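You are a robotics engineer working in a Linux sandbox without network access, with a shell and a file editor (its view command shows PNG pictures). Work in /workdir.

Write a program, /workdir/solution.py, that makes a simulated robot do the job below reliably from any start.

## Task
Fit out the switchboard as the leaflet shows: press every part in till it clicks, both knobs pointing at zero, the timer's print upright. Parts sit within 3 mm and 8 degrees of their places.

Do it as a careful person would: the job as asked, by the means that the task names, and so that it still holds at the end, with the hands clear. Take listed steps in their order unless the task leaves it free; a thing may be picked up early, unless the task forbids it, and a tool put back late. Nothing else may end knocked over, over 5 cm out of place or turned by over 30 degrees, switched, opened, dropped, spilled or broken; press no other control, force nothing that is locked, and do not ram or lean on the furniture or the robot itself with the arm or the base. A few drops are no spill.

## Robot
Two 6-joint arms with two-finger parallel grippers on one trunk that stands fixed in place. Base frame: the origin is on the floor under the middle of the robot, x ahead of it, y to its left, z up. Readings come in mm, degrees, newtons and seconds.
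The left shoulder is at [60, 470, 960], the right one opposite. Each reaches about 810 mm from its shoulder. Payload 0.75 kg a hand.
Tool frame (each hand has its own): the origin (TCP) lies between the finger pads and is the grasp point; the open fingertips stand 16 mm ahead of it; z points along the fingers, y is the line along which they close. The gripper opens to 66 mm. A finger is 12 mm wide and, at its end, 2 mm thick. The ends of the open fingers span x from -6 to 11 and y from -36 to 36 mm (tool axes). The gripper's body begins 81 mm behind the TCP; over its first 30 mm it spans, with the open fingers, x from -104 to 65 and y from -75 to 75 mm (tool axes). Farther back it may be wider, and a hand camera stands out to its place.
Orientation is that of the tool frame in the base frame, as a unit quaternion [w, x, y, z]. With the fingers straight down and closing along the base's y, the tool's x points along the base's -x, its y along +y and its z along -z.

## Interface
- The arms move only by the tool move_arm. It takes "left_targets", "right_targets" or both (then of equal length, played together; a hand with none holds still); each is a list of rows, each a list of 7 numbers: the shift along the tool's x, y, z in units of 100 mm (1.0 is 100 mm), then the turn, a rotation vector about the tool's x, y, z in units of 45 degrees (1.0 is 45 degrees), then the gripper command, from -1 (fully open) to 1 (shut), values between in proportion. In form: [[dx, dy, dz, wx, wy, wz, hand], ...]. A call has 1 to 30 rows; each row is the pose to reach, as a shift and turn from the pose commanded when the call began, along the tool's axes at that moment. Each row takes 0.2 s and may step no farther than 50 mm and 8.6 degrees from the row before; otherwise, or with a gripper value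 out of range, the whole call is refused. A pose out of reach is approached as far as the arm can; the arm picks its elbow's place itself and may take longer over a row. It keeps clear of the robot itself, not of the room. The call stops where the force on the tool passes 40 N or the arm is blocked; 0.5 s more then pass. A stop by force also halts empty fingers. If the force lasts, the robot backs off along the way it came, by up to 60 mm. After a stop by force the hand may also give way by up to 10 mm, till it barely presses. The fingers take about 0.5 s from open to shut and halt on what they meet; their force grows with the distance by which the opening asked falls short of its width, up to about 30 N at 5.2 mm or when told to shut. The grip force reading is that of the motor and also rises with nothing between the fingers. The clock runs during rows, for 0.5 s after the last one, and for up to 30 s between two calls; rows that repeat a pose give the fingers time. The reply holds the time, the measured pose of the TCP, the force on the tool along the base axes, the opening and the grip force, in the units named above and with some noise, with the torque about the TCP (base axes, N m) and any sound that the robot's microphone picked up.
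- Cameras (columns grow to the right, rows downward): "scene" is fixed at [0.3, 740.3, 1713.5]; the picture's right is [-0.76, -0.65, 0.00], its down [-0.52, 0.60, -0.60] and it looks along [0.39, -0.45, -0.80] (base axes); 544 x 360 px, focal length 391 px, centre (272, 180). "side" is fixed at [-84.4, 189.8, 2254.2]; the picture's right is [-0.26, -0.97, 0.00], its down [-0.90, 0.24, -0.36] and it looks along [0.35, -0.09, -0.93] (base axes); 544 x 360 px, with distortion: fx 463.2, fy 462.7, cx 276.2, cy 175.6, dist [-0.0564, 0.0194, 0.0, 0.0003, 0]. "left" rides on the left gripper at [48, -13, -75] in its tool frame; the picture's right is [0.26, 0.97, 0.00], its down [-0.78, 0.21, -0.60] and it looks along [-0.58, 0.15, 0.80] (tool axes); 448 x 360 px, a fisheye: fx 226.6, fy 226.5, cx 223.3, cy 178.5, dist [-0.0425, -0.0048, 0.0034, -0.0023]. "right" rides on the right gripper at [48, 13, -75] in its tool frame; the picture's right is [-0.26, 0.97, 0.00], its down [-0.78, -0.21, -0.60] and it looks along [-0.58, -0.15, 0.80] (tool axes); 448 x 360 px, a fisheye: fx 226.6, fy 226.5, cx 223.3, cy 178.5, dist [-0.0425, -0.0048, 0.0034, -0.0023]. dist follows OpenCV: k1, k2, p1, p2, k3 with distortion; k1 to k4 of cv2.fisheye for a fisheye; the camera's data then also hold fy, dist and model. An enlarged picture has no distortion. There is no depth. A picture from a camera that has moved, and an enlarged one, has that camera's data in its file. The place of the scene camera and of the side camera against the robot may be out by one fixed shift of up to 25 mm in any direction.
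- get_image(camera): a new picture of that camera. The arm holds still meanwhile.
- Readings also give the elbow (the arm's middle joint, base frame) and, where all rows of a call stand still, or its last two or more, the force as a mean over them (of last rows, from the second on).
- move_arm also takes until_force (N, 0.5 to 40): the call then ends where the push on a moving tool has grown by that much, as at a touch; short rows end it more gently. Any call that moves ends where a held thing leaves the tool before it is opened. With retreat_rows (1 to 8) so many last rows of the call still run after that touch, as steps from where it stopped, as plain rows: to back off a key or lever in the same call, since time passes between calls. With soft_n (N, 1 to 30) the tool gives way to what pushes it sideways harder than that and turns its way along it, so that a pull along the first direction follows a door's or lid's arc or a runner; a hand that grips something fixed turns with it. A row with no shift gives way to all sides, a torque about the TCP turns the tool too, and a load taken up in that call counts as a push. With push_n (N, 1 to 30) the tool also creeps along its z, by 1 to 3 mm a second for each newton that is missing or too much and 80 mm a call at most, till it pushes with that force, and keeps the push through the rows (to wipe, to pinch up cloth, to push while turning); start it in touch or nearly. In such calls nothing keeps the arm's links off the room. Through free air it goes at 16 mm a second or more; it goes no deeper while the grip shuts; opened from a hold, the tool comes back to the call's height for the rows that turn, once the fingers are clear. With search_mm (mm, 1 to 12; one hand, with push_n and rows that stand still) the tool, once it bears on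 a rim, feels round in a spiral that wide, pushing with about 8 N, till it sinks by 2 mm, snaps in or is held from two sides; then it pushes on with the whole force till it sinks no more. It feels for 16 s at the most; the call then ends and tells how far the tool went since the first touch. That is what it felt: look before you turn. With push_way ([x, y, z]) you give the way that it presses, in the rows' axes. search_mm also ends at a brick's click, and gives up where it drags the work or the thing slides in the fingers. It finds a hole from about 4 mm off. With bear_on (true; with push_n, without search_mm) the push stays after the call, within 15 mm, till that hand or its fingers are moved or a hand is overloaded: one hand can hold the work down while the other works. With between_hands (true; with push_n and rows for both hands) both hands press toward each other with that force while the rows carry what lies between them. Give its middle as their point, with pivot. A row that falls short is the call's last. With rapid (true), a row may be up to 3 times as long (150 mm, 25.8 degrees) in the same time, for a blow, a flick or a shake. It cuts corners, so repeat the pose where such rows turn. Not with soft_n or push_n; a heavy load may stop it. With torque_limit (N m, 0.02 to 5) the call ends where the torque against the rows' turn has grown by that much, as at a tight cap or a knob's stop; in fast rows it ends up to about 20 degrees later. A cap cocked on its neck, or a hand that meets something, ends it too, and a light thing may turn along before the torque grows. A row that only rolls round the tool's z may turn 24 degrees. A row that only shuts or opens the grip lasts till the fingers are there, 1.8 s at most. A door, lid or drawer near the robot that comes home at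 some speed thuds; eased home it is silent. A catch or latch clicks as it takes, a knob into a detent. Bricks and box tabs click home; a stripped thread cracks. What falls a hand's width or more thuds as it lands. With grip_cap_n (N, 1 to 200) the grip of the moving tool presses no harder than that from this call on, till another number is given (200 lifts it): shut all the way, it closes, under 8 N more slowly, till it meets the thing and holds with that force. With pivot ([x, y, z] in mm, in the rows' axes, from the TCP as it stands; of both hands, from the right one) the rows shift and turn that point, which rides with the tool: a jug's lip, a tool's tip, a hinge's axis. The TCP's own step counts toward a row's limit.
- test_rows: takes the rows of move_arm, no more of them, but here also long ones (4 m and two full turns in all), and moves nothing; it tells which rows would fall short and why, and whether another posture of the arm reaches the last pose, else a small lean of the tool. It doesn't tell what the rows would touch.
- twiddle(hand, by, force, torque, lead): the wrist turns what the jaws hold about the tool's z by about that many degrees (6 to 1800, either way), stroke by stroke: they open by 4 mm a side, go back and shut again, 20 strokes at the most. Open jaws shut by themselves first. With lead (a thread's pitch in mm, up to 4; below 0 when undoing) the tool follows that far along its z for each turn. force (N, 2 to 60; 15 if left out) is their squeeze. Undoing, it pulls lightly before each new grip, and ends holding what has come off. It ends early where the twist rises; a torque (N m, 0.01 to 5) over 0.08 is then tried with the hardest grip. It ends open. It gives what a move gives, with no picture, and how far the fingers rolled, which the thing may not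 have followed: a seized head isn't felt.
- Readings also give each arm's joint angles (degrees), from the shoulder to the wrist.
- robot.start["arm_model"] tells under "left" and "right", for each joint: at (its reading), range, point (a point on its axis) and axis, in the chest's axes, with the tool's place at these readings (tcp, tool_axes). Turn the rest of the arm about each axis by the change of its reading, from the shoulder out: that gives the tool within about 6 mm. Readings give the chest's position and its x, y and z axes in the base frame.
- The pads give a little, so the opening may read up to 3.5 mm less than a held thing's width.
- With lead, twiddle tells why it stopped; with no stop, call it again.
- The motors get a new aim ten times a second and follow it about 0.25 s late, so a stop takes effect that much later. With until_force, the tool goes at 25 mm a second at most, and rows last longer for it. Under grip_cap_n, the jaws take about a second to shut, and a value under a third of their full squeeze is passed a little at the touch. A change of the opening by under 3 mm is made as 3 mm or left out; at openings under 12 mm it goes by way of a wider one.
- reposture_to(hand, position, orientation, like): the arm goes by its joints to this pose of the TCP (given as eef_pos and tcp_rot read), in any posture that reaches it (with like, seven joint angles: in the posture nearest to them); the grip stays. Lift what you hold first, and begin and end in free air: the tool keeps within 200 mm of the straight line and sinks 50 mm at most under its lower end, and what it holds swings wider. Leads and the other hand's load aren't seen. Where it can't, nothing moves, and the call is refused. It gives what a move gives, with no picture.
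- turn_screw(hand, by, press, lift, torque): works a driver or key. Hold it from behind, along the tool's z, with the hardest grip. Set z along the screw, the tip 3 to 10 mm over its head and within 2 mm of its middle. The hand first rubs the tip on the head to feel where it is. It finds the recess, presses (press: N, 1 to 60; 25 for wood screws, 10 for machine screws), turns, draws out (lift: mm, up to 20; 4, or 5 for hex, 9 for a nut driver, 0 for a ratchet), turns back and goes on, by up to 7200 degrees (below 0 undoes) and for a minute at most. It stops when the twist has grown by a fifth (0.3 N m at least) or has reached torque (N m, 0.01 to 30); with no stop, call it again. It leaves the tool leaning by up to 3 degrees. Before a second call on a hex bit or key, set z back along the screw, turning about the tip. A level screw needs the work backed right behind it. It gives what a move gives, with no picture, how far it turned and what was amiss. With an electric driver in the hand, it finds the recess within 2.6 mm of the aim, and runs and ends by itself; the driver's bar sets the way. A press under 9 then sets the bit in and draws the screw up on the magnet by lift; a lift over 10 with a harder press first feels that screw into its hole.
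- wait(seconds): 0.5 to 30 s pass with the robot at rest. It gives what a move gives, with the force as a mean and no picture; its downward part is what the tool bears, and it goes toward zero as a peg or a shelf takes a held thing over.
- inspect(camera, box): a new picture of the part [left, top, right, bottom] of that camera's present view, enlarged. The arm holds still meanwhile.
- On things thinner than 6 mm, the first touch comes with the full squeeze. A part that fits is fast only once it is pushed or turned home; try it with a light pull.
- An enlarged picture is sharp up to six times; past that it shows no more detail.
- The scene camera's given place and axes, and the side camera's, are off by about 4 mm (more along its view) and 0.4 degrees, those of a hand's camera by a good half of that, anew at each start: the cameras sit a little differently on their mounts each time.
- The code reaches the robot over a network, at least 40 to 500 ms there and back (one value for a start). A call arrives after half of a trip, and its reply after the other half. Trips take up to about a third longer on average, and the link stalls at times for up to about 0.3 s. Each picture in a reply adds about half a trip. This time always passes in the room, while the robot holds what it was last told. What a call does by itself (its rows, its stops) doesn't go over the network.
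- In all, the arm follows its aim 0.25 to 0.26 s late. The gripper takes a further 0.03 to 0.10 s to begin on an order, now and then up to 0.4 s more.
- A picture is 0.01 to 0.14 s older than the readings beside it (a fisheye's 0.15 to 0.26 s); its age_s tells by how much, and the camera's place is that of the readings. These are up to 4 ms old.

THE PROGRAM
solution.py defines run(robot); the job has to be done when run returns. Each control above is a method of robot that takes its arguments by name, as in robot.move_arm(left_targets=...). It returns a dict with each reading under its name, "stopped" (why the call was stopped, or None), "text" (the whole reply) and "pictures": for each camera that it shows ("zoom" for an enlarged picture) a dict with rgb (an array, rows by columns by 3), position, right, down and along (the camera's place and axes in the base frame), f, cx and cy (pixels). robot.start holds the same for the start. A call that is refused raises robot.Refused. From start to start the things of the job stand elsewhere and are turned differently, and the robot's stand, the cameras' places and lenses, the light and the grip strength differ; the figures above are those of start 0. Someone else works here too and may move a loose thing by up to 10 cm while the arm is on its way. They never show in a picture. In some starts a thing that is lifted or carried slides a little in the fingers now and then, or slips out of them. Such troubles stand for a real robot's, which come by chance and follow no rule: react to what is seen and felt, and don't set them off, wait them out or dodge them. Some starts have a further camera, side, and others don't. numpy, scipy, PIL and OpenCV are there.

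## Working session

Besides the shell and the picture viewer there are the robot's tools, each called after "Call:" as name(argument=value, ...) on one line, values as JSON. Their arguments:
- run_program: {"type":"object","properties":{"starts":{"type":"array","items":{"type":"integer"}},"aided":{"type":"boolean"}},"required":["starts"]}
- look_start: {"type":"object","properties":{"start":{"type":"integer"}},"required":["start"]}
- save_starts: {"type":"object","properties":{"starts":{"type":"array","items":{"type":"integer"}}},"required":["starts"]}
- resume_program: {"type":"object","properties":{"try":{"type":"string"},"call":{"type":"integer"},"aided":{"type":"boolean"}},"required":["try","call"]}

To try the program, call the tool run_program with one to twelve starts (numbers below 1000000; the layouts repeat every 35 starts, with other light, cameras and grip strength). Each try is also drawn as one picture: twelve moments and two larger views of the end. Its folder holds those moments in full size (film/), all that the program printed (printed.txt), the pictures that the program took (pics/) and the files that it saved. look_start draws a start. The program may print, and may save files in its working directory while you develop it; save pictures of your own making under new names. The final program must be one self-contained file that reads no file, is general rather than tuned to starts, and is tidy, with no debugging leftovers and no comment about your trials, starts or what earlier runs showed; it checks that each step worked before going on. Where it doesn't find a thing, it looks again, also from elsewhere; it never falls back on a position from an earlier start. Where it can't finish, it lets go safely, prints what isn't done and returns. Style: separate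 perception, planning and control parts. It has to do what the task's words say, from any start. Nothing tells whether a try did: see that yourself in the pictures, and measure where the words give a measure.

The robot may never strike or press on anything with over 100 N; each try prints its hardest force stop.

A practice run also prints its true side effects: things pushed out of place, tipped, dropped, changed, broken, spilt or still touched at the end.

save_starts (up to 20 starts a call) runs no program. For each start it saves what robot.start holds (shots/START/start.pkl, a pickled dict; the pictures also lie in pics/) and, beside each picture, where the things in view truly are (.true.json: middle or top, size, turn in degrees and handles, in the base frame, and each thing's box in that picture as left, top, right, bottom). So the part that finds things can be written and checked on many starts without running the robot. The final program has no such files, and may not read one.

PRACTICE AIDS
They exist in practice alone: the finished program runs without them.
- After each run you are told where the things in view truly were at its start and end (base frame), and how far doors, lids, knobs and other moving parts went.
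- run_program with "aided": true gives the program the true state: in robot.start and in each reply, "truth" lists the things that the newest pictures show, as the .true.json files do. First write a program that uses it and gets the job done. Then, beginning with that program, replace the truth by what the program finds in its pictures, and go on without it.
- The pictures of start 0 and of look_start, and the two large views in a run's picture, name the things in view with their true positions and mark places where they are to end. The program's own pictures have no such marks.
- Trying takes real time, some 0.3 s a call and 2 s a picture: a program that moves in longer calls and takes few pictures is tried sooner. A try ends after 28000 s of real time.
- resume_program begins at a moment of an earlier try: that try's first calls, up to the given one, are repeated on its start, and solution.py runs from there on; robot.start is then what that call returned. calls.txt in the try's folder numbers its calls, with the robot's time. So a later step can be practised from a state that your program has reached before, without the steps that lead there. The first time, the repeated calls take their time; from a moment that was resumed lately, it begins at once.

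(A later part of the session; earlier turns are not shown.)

```bash
cd /workdir && ls && wc -l src/*.py && cat ed.py mk.sh && cat src/j_job.py
```

```text
__pycache__
a1.txt
a2.txt
bad0.pkl
bad1.pkl
boards.pkl
dd.py
dev.py
dropdata.py
ed.py
edit1.py
edit2.py
edit3.py
edit4.py
edit5.py
edit6.py
exp1.py
exp10.py
exp11.py
exp2.py
exp3.py
exp4.py
exp5.py
exp6.py
exp7.py
exp8.py
exp9.py
exp_lib.py
g1.pkl
held.pkl
hl.py
ins.py
kin.py
leaflets.pkl
lg.py
mk.sh
mkheld.py
o0.txt
o1
o1.txt
o2
o3
o4
out.txt
par.sh
pics
probe_lib.py
rec.py
runs
sh2.py
sheet.py
shots
solution.py
src
src_bak1
src_bak2
src_bak3
src_bak4
src_bak5
start0
t1.py
t10.py
t11.py
t12.py
t13.py
t14.py
t2.py
t20.py
t21.py
t22.py
t23.py
t24.py
t25.py
t26.py
t3.py
t30.py
t31.py
t32.py
t4.out
t4.py
t40.py
t41.py
t42.py
t43.py
t44.py
t45.py
t46.py
t5.py
t50.py
t51.py
t6.py
t60.py
t61.py
t62.out
t62.py
t63.py
t64.py
t65.py
t66.py
t7.py
t70.py
t71.py
t72.py
t73.py
t74.py
t75.py
t76.py
t77.py
t8.py
t80.py
t81.py
t82.py
t83.py
t9.py
timers.pkl
tl.py
tools.py
trk.py
v
    68 src/a_geom.py
   122 src/b_shape.py
   131 src/c_view.py
   210 src/d_models.py
   352 src/e_find.py
    76 src/e_stray.py
   158 src/f_kin.py
   433 src/g_plan.py
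   257 src/h_arm.py
   392 src/i_skills.py
   197 src/j_job.py
  2396 total
def sub(f,a,b):
    f=[x for x in __import__('glob').glob('/workdir/src/'+f+'_*.py')][0]
    s=open(f).read(); assert s.count(a)==1,(f,s.count(a),a); open(f,'w').write(s.replace(a,b))
#!/bin/bash
cd /workdir; awk 1 src/[a-z]_*.py "$@" rec.py > solution.py; python3 -m py_compile solution.py


# ======================================================================================
# The job.
# ======================================================================================

class Job:
    """Finds the parts, and fits them in the leaflet's order."""

    def __init__(self, robot):
        self.fitter = Fitter(robot)
        self.bench, self.planner = self.fitter.bench, self.fitter.planner
        self.unfound = []       # the kinds that were still missing after the last search

    def open_seats(self):
        return [(kind, seat) for kind, seat in SEATS if not any(part.home and part.seat is seat for part in self.bench.parts)]

    def loose(self):
        return [part for part in self.bench.parts if part.seat is None]

    def missing(self):
        """The kinds of which not all parts have been found."""
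        return [kind for kind in KINDS if sum(part.kind is kind for part in self.bench.parts)
                < sum(wanted is kind for wanted, _ in SEATS)]

    # ---- Keeping track of the parts

    def adopt(self, kind, point):
        """Take note of the part of that kind near a point, if there is one that isn't known yet."""
        part = self.fitter.study(kind, point)
        if part and self.bench.has_room_for(part):
            self.bench.parts.append(part)

    def recheck(self, part):
        self.bench.parts.remove(part)
        self.adopt(part.kind, apply(grounded(part.kind, part.at), part.kind.middle))

    def search(self):
        """Look over the table for the leaflet and the parts that are missing; if need be, again from elsewhere."""
        fitter, bench = self.fitter, self.bench
        for aside in (0, 70, -60):
            arms = sorted(fitter.arms.values(), key=lambda arm: arm is not fitter.busy)
            sights = [sight for arm in arms for sight in fitter.overlook(arm, aside)]
            if bench.leaflet is None:
                leaflet, support = find_leaflet(sights, bench)
                print("leaflet %.2f" % support, leaflet[:3, 3], "board", bench.board[:3, 3])  #DBG
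                bench.leaflet = leaflet if support > 0.4 else None
            spots = [spot for sight in sights for spot in spot_parts(whole_table(sight, bench), self.missing())]
            tried = []
            for _, kind, point in sorted(spots, key=lambda spot: -spot[0]):
                taken = [part.middle for part in bench.parts] + [at for other, at in tried if other is kind]
                if kind in self.missing() and all(np.linalg.norm((point - at)[:2]) > 25 for at in taken):
                    tried.append((kind, point))
                    self.adopt(kind, point)
            self.unfound = self.missing()
            if not self.unfound:
                return

    # ---- Choosing moves

    def seat_for(self, part):
        return next(seat for kind, seat in self.open_seats() if kind is part.kind)

    def make_room(self, part):
        """A move that takes away a neighbour which keeps the hand from a part, or None."""
        near = [other for other in self.loose() if other is not part and np.linalg.norm(other.middle - part.middle) < 120]
        return self.next_move([other for other in near if np.isfinite(
            self.planner.take_costs(part, self.fitter.terrain(part, other))).any()], gently=True)

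    def next_move(self, parts, seat=None, gently=False):
        """The best move toward a seat for any of some parts, or None; with no seat, a move to a free place."""
        def proper(part):
            return self.planner.plan(part, self.seat_for(part) if seat is None else seat, self.fitter.terrain(part),
                                     aside=seat is None or part.doubtful)

        def pinched(part, least_room=2):
            return self.planner.plan_pinch(part, self.seat_for(part), self.fitter.terrain(part), least_room)

        def dragged(part):
            return self.planner.plan_drag(part, seat, self.fitter.terrain(part)) if part.seat is None else None

        last_resorts = (self.make_room, dragged, functools.partial(pinched, least_room=-3))
        for way in (proper, pinched) + (() if gently else last_resorts):
            moves = list(filter(None, map(way, parts)))
            if moves:
                return min(moves, key=lambda move: move.cost)
        return None

    # ---- Doing them

    def perform(self, move):
        fitter, part, arm = self.fitter, move.part, self.fitter.arms[move.side]
        print("==", part.kind.name, move.side, "stops", move.stops, "rough" * move.rough, "drag" * move.drag, "doubtful" * int(part.doubtful), "cost %.1f" % move.cost, "width %.0f" % move.grasp.width, "z", move.grasp.tool[:3, 2], "t=%d" % _CLOCK[0])  #DBG
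        if move.drag:
            fitter.drag(move)
        elif fitter.pick(move):
            fitter.carry(arm, move)
            if not move.stops:
                fitter.plug_in(arm, move)
                return
            fitter.put_down(arm, move.put)
        else:
            return
        if move.rough or part.doubtful:
            self.recheck(part)

    def recover(self):
        """After a trouble: shun the pose that led to it, free the hand, and look again at the loose parts nearby."""
        fitter, arm = self.fitter, self.fitter.busy
        if arm is None:
            return
        if fitter.goal:
            self.planner.shunned.append(fitter.goal)
        held, where = arm.load, arm.tool[:3, 3]
        fitter.free_hand()
        fitter.goal = None
        for part, (kind, seat) in itertools.product(self.loose(), self.open_seats()):
            goal = self.bench.board @ seat
            if part.kind is kind and np.linalg.norm((part.at - goal)[:2, 3]) < 10:
                part.seat, part.at = seat, goal
        for part in self.loose():
            if part is held or np.linalg.norm((part.middle - where)[:2]) < 130:
                self.recheck(part)

    def attempt(self, step, *arguments):
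        """Take a step, and recover if it goes wrong.  Gives False where the step tells that it has nothing to do."""
        try:
            return step(*arguments)
        except Trouble as trouble:
            print("  TROUBLE", trouble, "c%d" % _CALLS[0])  #DBG
        for _ in range(3):
            try:  #DBG
                self.recover(); break  #DBG
            except Trouble as trouble:  #DBG
                print("  TROUBLE in recovery", trouble, "c%d" % _CALLS[0]); continue  #DBG
            with contextlib.suppress(Trouble):
                self.recover()
                break
        return True

    def get_bearings(self):
        """Calibrate an arm that isn't calibrated yet, or else look for the parts."""
        fitter = self.fitter
        fitter.rest()
        for arm in fitter.arms.values():
            if arm.astray:
                arm.reset(arm.rest)
        for arm in fitter.arms.values():
            fitter.calibrate(arm)
        self.search()
        return False

    def clear_ahead(self):
        """Bring a part into the open that would be out of reach behind the fitted ones."""
        fitted = [solid for kind, seat in SEATS for solid in Part(kind, self.bench.board @ seat).solids()]
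        terrain = Terrain(self.bench.fixtures() + fitted)
        if self.missing() != self.unfound:
            self.search()
        move = self.next_move([part for part in self.loose() if np.isinf(self.planner.take_costs(part, terrain)).all()])
        if move:
            self.perform(move)
        return move is not None

    def advance(self, kind, seat):
        """Make one move toward having a seat filled."""
        plugged = [part for part in self.bench.parts if part.seat is seat]
        if plugged and plugged[0].home:
            return False
        if plugged and not plugged[0].doubtful:
            self.fitter.press_home(plugged[0])
            return True
        if self.missing() != self.unfound or kind in self.unfound:
            self.search()
        move = self.next_move(plugged or [part for part in self.loose() if part.kind is kind], seat)
        if move:
            move.rough |= bool(plugged)
            self.perform(move)
        return move is not None

    def persist(self, tries, step, *arguments):
        """Repeat a step till it has nothing more to do, or the tries are used up.  Tells which."""
        return not all(self.attempt(step, *arguments) for _ in range(tries))

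    def do(self):
        if self.persist(2, self.get_bearings):
            self.persist(10, self.clear_ahead)
            for _ in range(2):
                for kind, seat in self.open_seats():
                    self.persist(12, self.advance, kind, seat)
        self.persist(3, self.fitter.rest)


def run(robot):
    job = Job(robot)
    job.do()
    for kind, _ in job.open_seats():
        print(f"Not done: a {kind.name} isn't fitted")
```

```bash
cd /workdir && cat src/i_skills.py | head -520
```

```text
# ======================================================================================
# Control: the skills that the job is made of.
# ======================================================================================

class Fitter:
    """Both arms at the bench: one works while the other rests."""

    # Where a hand looks over the table from: x, y outward, z, and its lean forward
    LOOKOUTS = ((400, 60, 1050, 25), (350, 60, 1030, -5), (370, 300, 1050, 0), (480, 300, 1050, 18))
    RUBS = ((-1.2, 2), (-3, 3), (-4, 4), (-2, 3))    # where each search for a seat's mouth starts, and its half width
    HELD_PUSHES = (12, 16, 20, 23)      # newtons; under more, a part would slide in the fingers
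    TOP_PUSHES = (16, 22, 26, 30, 33, 38, 44, 50)

    def __init__(self, robot):
        self.arms = {side: Arm(robot, side) for side in SIDES}
        self.calibration = Calibration({side: arm.linkage for side, arm in self.arms.items()},
                                       {side: arm.given_mount for side, arm in self.arms.items()})
        for arm in self.arms.values():
            arm.calibration = self.calibration
        self.bench = Bench(self.calibration)
        self.planner = Planner(self.arms, self.bench)
        self.busy = self.goal = None        # the arm at work, and the pose that it is making for
        self.bare_board = []                # (arm, joint angles, sight in the board's frame) from before the fitting

    def terrain(self, *without):
        return Terrain(self.bench.solids(without))

    def rest(self):
        if self.busy:
            self.busy.set_opening(FULL_OPENING)
            self.travel(self.busy, self.busy.rest)
            self.busy = None

    def travel(self, arm, q):
        """Bring an arm to some joint angles, clear of everything on the table."""
        if arm is not self.busy:
            self.rest()
            self.busy = arm
        load = apply(arm.hold, arm.load.kind.shape.corners) if arm.load else ()
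        opening = max(arm.opening, (1 - arm.grip) / 2 * FULL_OPENING)
        way = self.planner.route(arm.side, arm.q, q, self.terrain(arm.load), opening, load)
        if way is None:
            raise Trouble("no free way")
        arm.play([point - arm.lag(point, 0) for point in way + [q]])
        if arm.astray or abs(arm.q - q).max() > 2:
            print("      travel miss", arm.q - q)  #DBG
            arm.reset(q - arm.lag(q, 0))

    def hover(self, arm, tool):
        self.goal = (arm.side, tool)
        self.travel(arm, arm.joints_for(shift(0, 0, HOVER) @ tool))

    # ---- Looking

    def calibrate(self, arm):
        """Find the board with an arm's camera, and the arm's errors from how it sees the board in many postures."""
        for x, y in ((370, 110), (350, 250), (400, -30)):
            self.rest()
            self.busy = arm
            q = arm.joints_for(shift(x, arm.outward * y, 1040) @ turn("y", -5) @ DOWN)
            arm.play([q, q])
            sight = arm.look()
            T, support, spread = search_board(*sight, lean=4)
            print(arm.side, "board %.2f" % support, T[:3, 3])  #DBG
            if support > 0.33:
                break
        else:
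            raise Trouble("the board isn't in sight")
        self.calibration.add(arm.side, arm.q, inverse(sight[1]) @ T, spread)
        supports = []  #DBG
        for q in self.planner.calibration_poses(arm, self.terrain(), 7):
            self.travel(arm, q)
            sight = arm.look()
            T, support, spread = fit_shape([sight], BOARD, self.bench.board, (8, 8, 8, 2, 2, 2), (14, 9, 5, 3, 2))
            supports.append(support)  #DBG
            if support > 0.45:
                self.calibration.add(arm.side, arm.q, inverse(sight[1]) @ T, spread)
                self.bare_board.append((arm, q, (sight[0], inverse(T) @ sight[1], sight[2])))
        print("   ", np.array(supports), self.calibration._arm(arm.side)[:6], self.calibration.values[2])  #DBG

    def overlook(self, arm, aside=0.0):
        """Sights of the table from an arm's lookouts."""
        sights = []
        for x, y, z, lean in self.LOOKOUTS:
            tool = shift(x, arm.outward * (y + aside) + self.bench.board[1, 3] / 2, z) @ turn("y", -lean) @ DOWN
            q, cost = self.planner.free_poses(arm, tool[None], self.terrain(), 3)
            if np.isfinite(cost[0]):
                arm.set_opening(FULL_OPENING)
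                self.travel(arm, q[0])
                sights.append(arm.look())
        return sights

    def study(self, kind, point):
        """The part of that kind near a point, from close looks, or None if there is none."""
        part, facing, eyes, doubt = None, None, [], 1.0
        for _ in range(4):
            viewpoint = self.planner.viewpoint(point, self.terrain(), eyes, facing)
            if viewpoint is None:
                break
            arm, q = viewpoint
            arm.set_opening(FULL_OPENING)
            self.travel(arm, q)
            sight = arm.look(point, kind.radius + 35)
            eyes.append(sight[1][:3, 3])
            T, quality = Closeup(sight, self.bench, kind, point).locate()
            dbg_save("study %s %.2f" % (kind.name, quality), sight, (kind.shape, T))  #DBG
            print("  study", kind.name, arm.side, point, "%.2f" % quality, dbg_error(kind, T), marks_show(sight, kind, T))  #DBG
            if quality > 0.55:
                part = Part(kind, grounded(kind, T), doubtful=not marks_show(sight, kind, T))
                point, facing, doubt = part.middle, T[:3, 2], 0.0
                if not part.doubtful:
                    break
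            else:
                facing, doubt = None, doubt + (1.0 if quality < 0.35 else 0.4)
                if doubt >= 2:
                    return None
        return part

    def see_loose(self, arm, part):
        """The pose of a part on the table, as a hand over it sees it."""
        closeup = Closeup(arm.look(part.middle, part.kind.radius + 25), self.bench, part.kind, part.middle)
        guesses = [part.at] + closeup.guesses(settled_attitudes(part.kind, part.at))
        T, quality = max(map(closeup.fit, guesses), key=lambda fit: fit[1])
        dbg_save("pick %.2f" % quality, closeup.sight, (part.kind.shape, T))  #DBG
        print("    see %.2f" % quality, (T - part.at)[:3, 3], "%.1f" % gap(T, part.at)[1], dbg_error(part.kind, T))  #DBG
        if quality < 0.45:
            raise Trouble("the part isn't where it was")
        return T

    def see_load(self, arm):
        """Measure how the part lies in the fingers; gives the sight."""
        kind, mount, before = arm.load.kind, self.calibration.mount(arm.side), arm.hold
        sight = arm.look(apply(arm.tool @ arm.hold, kind.middle - (0, 0, 6)), kind.radius + 18)
        in_hand = (sight[0], mount, finger_cover(mount, arm.opening + 1.6, 0))
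        if arm.likeness is None:
            arm.likeness = Likeness(in_hand, kind, arm.hold)
            arm.hold, support = arm.likeness.hold, arm.likeness.support
        else:
            arm.hold, support = arm.likeness.track(in_hand)
        if kind is KNOB:
            arm.hold = arm.hold @ turn("z", read_pointer(in_hand, arm.hold) or 0)
        dbg_save("held %.2f" % support, sight, (kind.shape, arm.tool @ arm.hold))  #DBG
        print("    held %.1f %.2f" % (arm.opening, support), pose_step(inverse(before) @ arm.hold))  #DBG
        if support < 0.35:
            raise Trouble("the part isn't held as it should be")
        return sight

    def see_board(self, sights, guess, kind, at):
        """The board's pose as it shows in some sights, in which a part hides some of it."""
        T, support, _ = fit_shape([covered_by(sight, kind.shape, at) for sight in sights], BOARD, guess,
                                  (3, 3, 3, 1, 1, 1), (8, 5, 3, 2))
        print("    board %.2f" % support, pose_step(inverse(guess) @ T))  #DBG
        return T if support > 0.35 else guess

    def see_seated(self, arm, part):
        """A plugged part's seat as a hand over it sees it, and how far the part is from home (None if unseen)."""
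        board, kind = self.bench.board, part.kind
        sights = [arm.look(), arm.look(apply(board @ part.seat, kind.middle), kind.radius + 20)]
        goal = self.see_board(sights, board, kind, board @ part.seat) @ part.seat
        T, support = fit_seated(sights[1], kind, goal)
        dbg_save("seat %.2f" % support, sights[1], (kind.shape, T), (BOARD, goal @ inverse(part.seat)))  #DBG
        error = pose_step(inverse(goal) @ T)
        print("    seat %.2f" % support, error)  #DBG
        return goal, error if support > 0.5 and np.linalg.norm(error[:2]) < 4 else None

    # ---- Handling

    def pick(self, move):
        """Take a part.  Where it isn't quite as it was thought to be, only that is noted, and False given."""
        arm, part, grasp = self.arms[move.side], move.part, move.grasp
        arm.set_opening(grasp.wide)
        self.hover(arm, part.at @ grasp.tool)
        if part.seat is None:
            T = self.see_loose(arm, part)
            distance, angle = gap(part.at, grounded(part.kind, T))
            part.at = grounded(part.kind, T)
            if distance > 12 or angle > 7:
                return False
        else:
            goal, error = self.see_seated(arm, part)
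            T = shift(0, 0, part.kind.plug / 2 if error is None else error[2]) @ goal
        take = T @ grasp.tool
        arm.approach(take, 18, 1.5)
        if arm.lower_on(take, 1):
            arm.servo(take, 1.5, 3)
        print("    at pick", arm.miss(take), arm.force)  #DBG
        if gap(arm.tool, take)[0] > 5:
            raise Trouble("the hand doesn't get to the part")
        self.grip(arm, move, T)
        arm.lift(HOVER)
        if arm.opening < 4:
            raise Trouble("the part has slipped out")
        if not move.rough:
            self.see_load(arm)
        return True

    def drag(self, move):
        """Drag a part along the table, for as long as the fingertips stay on its top."""
        arm, part, tips = self.arms[move.side], move.part, (2.5, 0, 16)
        arm.set_opening(FULL_OPENING)
        self.hover(arm, part.at @ move.grasp.tool)
        tool = pose(apply(self.see_loose(arm, part), part.kind.middle) - part.middle) @ part.at @ move.grasp.tool
        arm.move_fingers(move.grasp.width)
        arm.approach(tool, 6, 1.2)
        arm.lower_on(tool, -3)
        start, top = part.at, np.clip(arm.miss(tool, tips)[2], -1, 2)
        print("    on top", arm.miss(tool, tips), arm.force)  #DBG
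        for moved in arm.draw(shift(0, 0, top) @ tool, tips, (move.put - start)[:3, 3], 5):
            part.at = shift(*moved[:2], 0) @ start
            if abs(moved[2]) > 6:
                break
        arm.lift(HOVER)

    def grip(self, arm, move, at):
        """Shut the fingers on a part that is in that pose; they open again unless they have it as planned."""
        part, grasp = move.part, move.grasp
        arm.move_fingers(0)
        arm.load, arm.hold, arm.likeness = part, inverse(arm.tool) @ at, None
        arm.hold[1, 3] = inverse(grasp.tool)[1, 3]
        try:
            print("    width", arm.opening, grasp.width)  #DBG
            least, most = (-6, 14) if move.rough else (-3, 3)
            if not least < arm.opening + 1 - grasp.width < most:
                raise Trouble("the fingers didn't shut on the part")
            if not move.rough:
                self.see_load(arm)
        except Trouble:
            arm.load = None
            arm.move_fingers(grasp.wide)
            raise
        finally:
            part.seat = None

    def check_room(self, arm, move):
        """Make sure that the part is still well in the fingers, and that the hand has room where it is to go."""
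        distance, angle = gap(inverse(arm.hold), move.grasp.tool)
        if distance > 3.5 or angle > 5:
            print("    off plan %.1f %.1f" % (distance, angle))  #DBG
            cost = self.planner.put_costs(arm, [shift(0, 0, 1.5) @ move.put], self.terrain(arm.load))[0]
            if distance > 8 or angle > 16 or np.isinf(cost):
                raise Trouble("the part lies wrongly in the fingers")

    def carry(self, arm, move):
        """Bring the part in the hand over the place where it is to go."""
        if move.rough:
            self.hover(arm, move.put @ inverse(arm.hold))
            return
        self.check_room(arm, move)
        for _ in range(3):
            self.hover(arm, move.put @ inverse(arm.hold))
            self.see_load(arm)
            self.check_room(arm, move)
            if gap(arm.tool, shift(0, 0, HOVER) @ move.put @ inverse(arm.hold))[0] < 15:
                break

    def let_go(self, arm):
        arm.ease()
        arm.load.at = arm.tool @ arm.hold
        arm.move_fingers(arm.opening + 1 + 2 * RELEASE_ROOM)
        arm.load = None
        arm.lift(HOVER)

    def put_down(self, arm, place, anyhow=False):
        """Set the part in the hand down on the table, from over that place; with anyhow, wherever it comes to bear."""
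        part, tool = arm.load, place @ inverse(arm.hold)
        if arm.lower(tool, 11, stage=7 if anyhow else 14):
            arm.servo(shift(0, 0, 8) @ tool, 2)
            lag = arm.steady_lag(tool)
            for depth in range(2, 26, 2):
                arm.lower(tool, -depth, lag)
                print("    put", arm.miss(tool), arm.force)  #DBG
                if arm.miss(tool)[2] > 2.5 - depth:
                    break
        if arm.miss(tool)[2] > 6 and not anyhow:
            raise Trouble("something is in the way")
        self.let_go(arm)
        part.at = grounded(part.kind, part.at)

    def feel_in(self, arm, goal, start, width):
        """Set the part in the hand on the mouth of its seat, and rub it about there.  Tells whether it sank in."""
        kind = arm.load.kind
        tool, tip = shift(0, 0, kind.plug) @ goal @ inverse(arm.hold), apply(arm.hold, (0, 0, kind.bottom))
        top = 0.0
        for *aside, height in arm.rub(tool, tip, start, width):
            top = np.clip(height, top, 1.5)
            if height < -2.2 - 2 * max(np.hypot(*aside) - 2.2, 0):      # farther out, it sinks down a post's flank
                break
        for force, stir in ((5, 0), (kind.nudge, 0), (4, 3), (kind.nudge, 0), (4, 4), (kind.nudge, 0)):
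            felt = arm.miss(tool, tip)
            if felt[2] > top - 0.9 or np.linalg.norm(felt[:2]) > 5:
                break
            arm.bear(pose(felt) @ tool, tip, force, stir)
            print("    trial %d/%d" % (force, stir), arm.miss(tool, tip), arm.force)  #DBG
            if arm.clicked or arm.miss(tool, tip)[2] < top - kind.entry:
                return True
        return False

    def stands_in(self, arm, goal, proud):
        """Whether the part in the hand has truly sunk that near home, and not just slid or turned in the fingers."""
        if arm.clicked:
            return True
        self.see_load(arm)
        error = pose_step(inverse(goal) @ arm.tool @ arm.hold)
        print("    stands", error)  #DBG
        return error[2] < proud and np.linalg.norm(error[:2]) < 3.5 and np.linalg.norm(error[3:5]) < 8

    def push(self, arm, tool, point, forces):
        """Press down toward a pose, harder and harder, till something clicks or the tool is well past that."""
        with contextlib.suppress(Trouble):
            for force in forces:
                if not arm.clicked and arm.miss(tool, point)[2] > -4:
                    arm.bear(tool, point, force)
                    print("    push %d" % force, arm.miss(tool, point), arm.force)  #DBG

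    def plug_in(self, arm, move):
        """Plug the part in the hand into its seat, from over that, and let go of it."""
        part, kind, board = arm.load, arm.load.kind, self.bench.board
        place = inverse(board) @ move.put
        for start, width in self.RUBS:
            if not arm.lower(board @ place @ inverse(arm.hold), kind.plug + 7):
                raise Trouble("something is in the way")
            sights = [self.see_load(arm), arm.look()]
            self.check_room(arm, move)
            board = self.see_board(sights, board, kind, arm.tool @ arm.hold)
            goal, arm.clicked = board @ place, False
            if self.feel_in(arm, goal, start, width) and self.stands_in(arm, goal, kind.plug - kind.entry + 1.6):
                tool, origin = goal @ inverse(arm.hold), arm.hold[:3, 3]
                self.push(arm, pose(arm.miss(tool, origin) * [1, 1, 0]) @ tool, origin, self.HELD_PUSHES)
                if not kind.round or self.stands_in(arm, goal, 3.2):     # a cocked cap would fall off its post
                    part.seat = move.seat
                    self.let_go(arm)
                    self.judge(arm, part)
                    return
            arm.lift(22)
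        raise Trouble("the part doesn't go in")

    def judge(self, arm, part):
        """Note whether a part that a hand has just left is home: it has clicked, and any marks point the right way."""
        part.at = self.bench.board @ part.seat
        if part.kind.period == 360:
            error = self.see_seated(arm, part)[1]
            part.doubtful = error is not None and abs(error[5]) > 6
        part.home = arm.clicked and not part.doubtful

    def press_home(self, part):
        """Press on top of a part that is plugged in.  If it doesn't get home so, it has to come out again."""
        goal = self.bench.board @ part.seat
        press = self.planner.presses(apply(goal, (0, 0, part.kind.top)), self.terrain(part))
        if press is None:
            part.doubtful = True
            return
        arm, tool = press
        print("  press", arm.side, tool[:3, 2])  #DBG
        arm.set_opening(FULL_OPENING)
        self.hover(arm, tool)
        seen, error = self.see_seated(arm, part)
        tool, proud = seen @ inverse(goal) @ tool, part.kind.plug / 2 if error is None else max(error[2], 0)
        arm.move_fingers(0)
        arm.clicked, tips = False, (2.5, 0, 16)
        if arm.lower(tool, proud + 8):
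            arm.servo(shift(0, 0, proud + 5) @ tool, 1.2)
            arm.lower_on(tool, proud - 2)
            self.push(arm, tool, tips, (8, 8))
            square = error is not None and np.linalg.norm(error[:3] * (2, 2, 1)) < 3.5
            cocked = part.kind.round and not square and arm.miss(tool, tips)[2] > 3.2   # a hard push would flip it off
            self.push(arm, tool, tips, () if cocked else self.TOP_PUSHES)
        arm.lift(HOVER)
        arm.move_fingers(FULL_OPENING)
        self.judge(arm, part)
        part.doubtful = not part.home

    def free_hand(self):
        """Lift the working hand clear, and set down whatever it still holds; what is stuck fast is left where it is."""
        arm = self.busy
        last_place = arm.load and arm.tool @ arm.hold
        if arm.load and arm.load.seat is not None:
            self.let_go(arm)
        try:
            arm.lift(30)
        except Trouble:
            if arm.load and arm.opening > 1.5:
                self.let_go(arm)
        if arm.load and arm.opening <= 1.5:
            arm.load.at, arm.load = last_place, None
        if arm.load:
            place = self.planner.way_out(arm, self.terrain(arm.load))
            if place is None:
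                raise Trouble("no place to put the part")
            self.hover(arm, place @ inverse(arm.hold))
            self.put_down(arm, place, anyhow=True)
```

```bash
cd /workdir && cat src/a_geom.py src/b_shape.py src/c_view.py
```

```text
import contextlib
import functools
import itertools

import cv2
import numpy as np
from scipy.spatial import ConvexHull
from scipy.spatial.transform import Rotation


# ======================================================================================
# Geometry.  Lengths are mm, angles degrees, poses 4x4 matrices.
# ======================================================================================

def unit(v):
    return v / np.maximum(np.linalg.norm(v, axis=-1, keepdims=True), 1e-9)


def pose(at=(0, 0, 0), axes=np.eye(3)):
    T = np.eye(4)
    T[:3, :3], T[:3, 3] = axes, at
    return T


def shift(x, y, z):
    return pose((x, y, z))


def turn(axis, degrees):
    """The turn about an axis, for one angle or many."""
    i, j = {"x": (1, 2), "y": (2, 0), "z": (0, 1)}[axis]
    c, s = np.cos(np.radians(degrees)), np.sin(np.radians(degrees))
    T = np.zeros(np.shape(degrees) + (4, 4)) + np.eye(4)
    T[..., i, i], T[..., i, j], T[..., j, i], T[..., j, j] = c, -s, s, c
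    return T


def inverse(T):
    return pose(-T[:3, :3].T @ T[:3, 3], T[:3, :3].T)


def apply(T, points):
    return np.asarray(points, float) @ T[:3, :3].T + T[:3, 3]


def step_pose(step):
    """The pose for a shift and a rotation vector, given as six numbers."""
    return pose(step[:3], cv2.Rodrigues(np.radians(np.asarray(step[3:], float)))[0])


def pose_step(T):
    return np.r_[T[:3, 3], Rotation.from_matrix(T[:3, :3]).as_rotvec(degrees=True)]


def gap(A, B):
    """Distance and angle between two poses."""
    step = pose_step(inverse(A) @ B)
    return np.linalg.norm(step[:3]), np.linalg.norm(step[3:])


def heading(v):
    return np.degrees(np.arctan2(v[1], v[0]))


def wrap(degrees, period=360.0):
    return (degrees + period / 2) % period - period / 2


class Shape:
    """A rigid thing made of rounded boxes, upright cylinders and dark marks on top faces.

    boxes: (middle, size, rounding); cylinders: (x, y, radius, bottom, top, rounding);
    patches: (middle, size, sign) and discs: (middle, radius, sign) are flat, and darker (sign 1)
    or lighter (sign -1) than what is round them.
    """

    def __init__(self, boxes=(), cylinders=(), patches=(), discs=(), spacing=2.0):
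        self.boxes = [(np.array(c, float), np.array(s, float) / 2, r) for c, s, r in boxes]
        self.cylinders = list(cylinders)
        self.spacing = spacing
        ridges = [e for box in self.boxes for e in self._box_ridges(*box)]
        ridges += [e for cylinder in self.cylinders for e in self._rims(*cylinder)]
        self.ridges = [np.concatenate(column) for column in zip(*ridges)]
        marks = [e for patch in patches for e in self._patch_edges(*patch)]
        marks += [self._disc_edge(*disc) for disc in discs]
        self.marks = [np.concatenate(column) for column in zip(*marks)]
        self.solids = [middle + half * list(itertools.product((-1, 1), repeat=3)) for middle, half, _ in self.boxes]
        self.solids += [np.concatenate([(x, y, z) + (radius - less) * self._round(radius) for z, less in
                                        ((bottom, 0), (top - 0.6 * r, 0), (top, 0.6 * r))])
                        for x, y, radius, bottom, top, r in self.cylinders]
        self.corners = np.concatenate(self.solids or [np.zeros((0, 3))])

    def _along(self, half):
        n = int(np.clip(np.sqrt(half * 8) / self.spacing * 2, 2, 60))
        return ((np.arange(n) + 0.5) / n * 2 - 1)[:, None] * half

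    def _round(self, radius):
        n = int(np.clip(np.sqrt(radius) * 16 / self.spacing, 8, 60))
        angle = (np.arange(n) + 0.5) / n * 2 * np.pi
        return np.c_[np.cos(angle), np.sin(angle), 0 * angle]

    def _box_ridges(self, middle, half, r):
        axes = np.eye(3)
        for k, si, sj in itertools.product(range(3), (-1, 1), (-1, 1)):
            i, j = (k + 1) % 3, (k + 2) % 3
            core = middle + si * (half[i] - r) * axes[i] + sj * (half[j] - r) * axes[j]
            core = core + self._along(half[k] - r) * axes[k]
            ones = np.ones((len(core), 1))
            yield core, ones * si * axes[i], ones * sj * axes[j], ones * r

    def _rims(self, x, y, radius, bottom, top, r):
        out = self._round(radius)
        ones = np.ones((len(out), 1))
        for z, way, rounding in ((top, 1, r), (bottom, -1, 0.0)):
            core = np.array([x, y, z - way * rounding]) + out * (radius - rounding)
            yield core, out, ones * [0, 0, way], ones * rounding

    def _patch_edges(self, middle, size, sign):
        axes = np.eye(3)
        for i, way in itertools.product(range(2), (-1, 1)):
            at = middle + way * size[i] / 2 * axes[i] + self._along(size[1 - i] / 2) * axes[1 - i]
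            yield at, np.ones((len(at), 1)) * way * sign * axes[i]

    def _disc_edge(self, middle, radius, sign):
        out = self._round(radius)
        return middle + out * radius, out * sign

    def outline(self, eye):
        """Edge points as seen from eye: (points, tangents, outward directions, kind, seen).

        Kind 0 is a silhouette, 1 a crease between two faces, 2 a mark that is lighter outward.
        """
        parts = []
        if self.ridges:
            core, a, b, r = self.ridges
            ray = eye - core
            da, db = (ray * a).sum(1, keepdims=True), (ray * b).sum(1, keepdims=True)
            crease = (da > 0) & (db > 0)
            out = unit(np.where(crease, a + b, a * np.abs(db) + b * np.abs(da)))
            grazing = np.minimum(da, db) < 0.08 * np.linalg.norm(ray, axis=1, keepdims=True)
            sharp = ~crease | ((r < 1.1) & ~grazing)
            seen = ((da > 0) | (db > 0)) & sharp
            parts.append((core + r * out, np.cross(a, b), out, crease[:, 0] * 1, seen[:, 0]))
        for x, y, radius, bottom, top, r in self.cylinders:
            z = self._along((top - r - bottom) / 2) + (top - r + bottom) / 2
            flat = (eye - [x, y, 0]) * [1, 1, 0]
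            cos = min(radius / max(np.linalg.norm(flat), 1e-6), 1.0)
            for way in (-1, 1):
                out = unit(flat) * cos + way * np.sqrt(1 - cos ** 2) * np.cross([0, 0, 1], unit(flat))
                ones = np.ones((len(z), 1))
                parts.append((np.array([x, y, 0]) + radius * out + z * [0, 0, 1], ones * [0, 0, 1],
                              ones * out, np.zeros(len(z), int),
                              np.full(len(z), cos < 1 and top - r - bottom > 4)))
        if self.marks:
            at, out = self.marks
            parts.append((at, np.cross([0, 0, 1], out), out, np.full(len(at), 2),
                          unit(eye - at)[:, 2] > 0.25))
        return [np.concatenate(column) for column in zip(*parts)]

    def hides(self, eye, points, grow=0.0):
        """Which of the points this shape covers, seen from eye."""
        ray = points - eye
        ray = np.where(np.abs(ray) < 1e-9, 1e-9, ray)
        covered = np.zeros(len(points), bool)
        for middle, half, r in self.boxes:
            half = half + grow - 0.3 * r
            a, b = (middle - half - eye) / ray, (middle + half - eye) / ray
            near, far = np.minimum(a, b).max(1), np.maximum(a, b).min(1)
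            covered |= (near < far) & (near < 1) & (far > 0)
        for x, y, radius, bottom, top, r in self.cylinders:
            flat, off = ray[:, :2], eye[:2] - [x, y]
            aa, bb = (flat ** 2).sum(1), flat @ off
            root = bb ** 2 - aa * (off @ off - (radius + grow - 0.3 * r) ** 2)
            width = np.sqrt(np.maximum(root, 0))
            a, b = (bottom - grow - eye[2]) / ray[:, 2], (top + grow - 0.3 * r - eye[2]) / ray[:, 2]
            near = np.maximum((-bb - width) / aa, np.minimum(a, b))
            far = np.minimum((-bb + width) / aa, np.maximum(a, b))
            covered |= (root > 0) & (near < far) & (near < 1) & (far > 0)
        return covered

    def distance(self, points):
        """Distance of each point from the shape, below zero inside it."""
        def outside(d):
            return np.linalg.norm(np.maximum(d, 0), axis=-1) + np.minimum(d.max(-1), 0)

        distances = [outside(np.abs(points - middle) - half + r) - r for middle, half, r in self.boxes]
        for x, y, radius, bottom, top, r in self.cylinders:
            out, z = np.hypot(points[..., 0] - x, points[..., 1] - y) - radius, points[..., 2]
            distances.append(np.maximum(outside(np.stack([out + r, z - top + r], -1)) - r, bottom - z))
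        return np.min(distances, axis=0)
class View:
    """One picture with its lens and its camera's pose."""

    def __init__(self, picture):
        self.rgb = np.asarray(picture["rgb"])
        self.model, self.dist = picture.get("model"), picture.get("dist")
        self.focal = np.array([picture["f"], picture.get("fy", picture["f"])], float)
        self.centre = np.array([picture["cx"], picture["cy"]], float) - 0.5
        axes = np.array([picture["right"], picture["down"], picture["along"]], float).T
        self.pose = pose(picture["position"], Rotation.from_matrix(axes).as_matrix())
        self.tone = cv2.GaussianBlur(self.rgb.astype(np.float32) / 255, (0, 0), 0.7)

    def pixels(self, points):
        """Pixels of points that are given in the camera's axes."""
        if self.model == "fisheye":
            r = np.maximum(np.hypot(points[:, 0], points[:, 1]), 1e-9)
            angle = np.minimum(np.arctan2(r, points[:, 2]), 1.4)
            bent = angle * (1 + sum(k * angle ** (2 * i + 2) for i, k in enumerate(self.dist)))
            flat = points[:, :2] * (bent / r)[:, None]
        else:
            flat = points[:, :2] / np.maximum(points[:, 2:], 1e-3)
            if self.dist is not None:
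                k1, k2, p1, p2, k3 = self.dist
                x, y = flat.T
                r2 = np.minimum(x * x + y * y, 2.0)
                flat = flat * (1 + r2 * (k1 + r2 * (k2 + r2 * k3)))[:, None] + np.c_[
                    2 * p1 * x * y + p2 * (r2 + 2 * x * x), p1 * (r2 + 2 * y * y) + 2 * p2 * x * y]
        return flat * self.focal + self.centre

    def shows(self, points, border=3):
        """Which points (camera's axes) fall inside the picture."""
        uv = self.pixels(points)
        size = np.array(self.rgb.shape[1::-1])
        inside = ((uv > border) & (uv < size - 1 - border)).all(1) & (points[:, 2] > 10)
        if self.model == "fisheye":
            inside &= np.linalg.norm(uv - self.centre, axis=1) < 0.495 * size[0] - border
        return inside

    def sample(self, image, uv):
        uv = uv.astype(np.float32)
        return cv2.remap(image, uv[..., 0], uv[..., 1], cv2.INTER_LINEAR, borderMode=cv2.BORDER_REPLICATE)


class EdgeMatch:
    """The edges of a picture that lie near a shape's outline, for one guess of its pose."""

    def __init__(self, view, shape, seen_at, reach, covered=None):
        eye = inverse(seen_at)[:3, 3]
        points, tangents, outward, kind, seen = shape.outline(eye)
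        self.index = np.flatnonzero(seen & view.shows(apply(seen_at, points)))
        self.index = self.index[~shape.hides(eye, points[self.index], grow=-0.15)]
        if covered is not None and len(self.index):
            self.index = self.index[~covered(apply(seen_at, points[self.index]))]
        points, tangents, outward, kind = (a[self.index] for a in (points, tangents, outward, kind))
        self.points, self.kind, self.view, self.seen_at = points, kind, view, seen_at
        self.count = len(points)
        if not self.count:
            return
        self.uv = self._pixels(points)
        along = unit(self._pixels(points + 0.1 * tangents) - self.uv)
        self.normal = along[:, ::-1] * [1, -1]
        outward = self._pixels(points + 0.1 * outward) - self.uv
        self.normal *= np.where((outward * self.normal).sum(1) < 0, -1, 1)[:, None]
        self._find_edges(along, int(np.ceil(reach)) + 1)
        self.slope = np.stack([((self._pixels(apply(step_pose(0.01 * e), points)) - self.uv)
                                * self.normal).sum(1) / 0.01 for e in np.eye(6)], 1)

    def _pixels(self, points):
        return self.view.pixels(apply(self.seen_at, points))

    def _find_edges(self, along, reach):
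        steps = np.arange(-reach - 0.5, reach + 1)
        line = self.uv[:, None] + steps[None, :, None] * self.normal[:, None]
        profile = sum(self.view.sample(self.view.tone, line + s * along[:, None]) for s in (-1.5, 0, 1.5)) / 3
        change = np.diff(profile, axis=1) / np.sqrt(4 * profile.mean((1, 2), keepdims=True) + 0.1)
        grey = change.mean(2)
        hue = np.linalg.norm(change - grey[..., None], axis=2)
        response = np.where(self.kind[:, None] == 2, np.maximum(grey, 0), np.hypot(grey, 1.5 * hue))
        before, middle, after = response[:, :-2], response[:, 1:-1], response[:, 2:]
        peak = (middle > before) & (middle >= after)
        strength = np.where(peak, middle ** 2 / (middle ** 2 + 0.015 ** 2), 0)
        offset = np.arange(1 - reach, reach) + np.clip(
            0.5 * (before - after) / np.minimum(before - 2 * middle + after, -1e-9), -0.5, 0.5)
        best = np.argsort(-np.where(peak, middle, 0), axis=1)[:, :4]
        self.offset = np.take_along_axis(offset, best, 1)
        self.strength = np.take_along_axis(strength, best, 1)

    def pull(self, step, sigma):
        """Each point's offset to its edge and its weight, once the shape has moved by step."""
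        miss = self.offset - (self.slope @ step)[:, None]
        weight = self.strength * np.exp(-0.5 * (miss / sigma) ** 2)
        total = weight.sum(1)
        offset = (weight * self.offset).sum(1) / np.maximum(total, 1e-12)
        return offset, total / (total + 0.15) * np.where(self.kind == 1, 0.4, 1.0)

    def support(self, sigma=1.0):
        """The share of the outline that lies on an edge."""
        if not self.count:
            return 0.0
        near = (self.strength * np.exp(-0.5 * (self.offset / sigma) ** 2)).max(1)
        return np.average(near, weights=np.where(self.kind == 1, 0.3, 1.0))


def fit_shape(sights, shape, guess, slack, reaches=(10, 5, 3, 2)):
    """Lay a shape's outline on the edges in some pictures.

    sights: (view, camera's pose, covered) each; slack: how far the guess may be off, along and about
    the shape's own axes.  Gives the pose, the share of outline found and the pose's spread.
    """
    T, prior = guess, np.diag(1 / np.asarray(slack, float) ** 2)
    normal = prior
    for reach in reaches:
        matches = [EdgeMatch(view, shape, inverse(camera) @ T, reach, covered)
                   for view, camera, covered in sights]
        matches = [m for m in matches if m.count]
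        moved, step = pose_step(inverse(guess) @ T), np.zeros(6)
        for sigma in np.geomspace(reach / 2, max(reach / 5, 0.7), 6):
            normal, rhs = prior.copy(), -prior @ moved
            for m in matches:
                offset, weight = m.pull(step, sigma)
                weighted = m.slope.T * weight / (2 * sigma) ** 2
                normal += weighted @ m.slope
                rhs += weighted @ offset
            step = np.linalg.solve(normal, rhs)
        T = T @ step_pose(step)
    matches = [EdgeMatch(view, shape, inverse(camera) @ T, 3, covered) for view, camera, covered in sights]
    count = sum(m.count for m in matches)
    support = sum(m.support() * m.count for m in matches) / count if count > 12 else 0.0
    return T, support, np.linalg.inv(normal)
```

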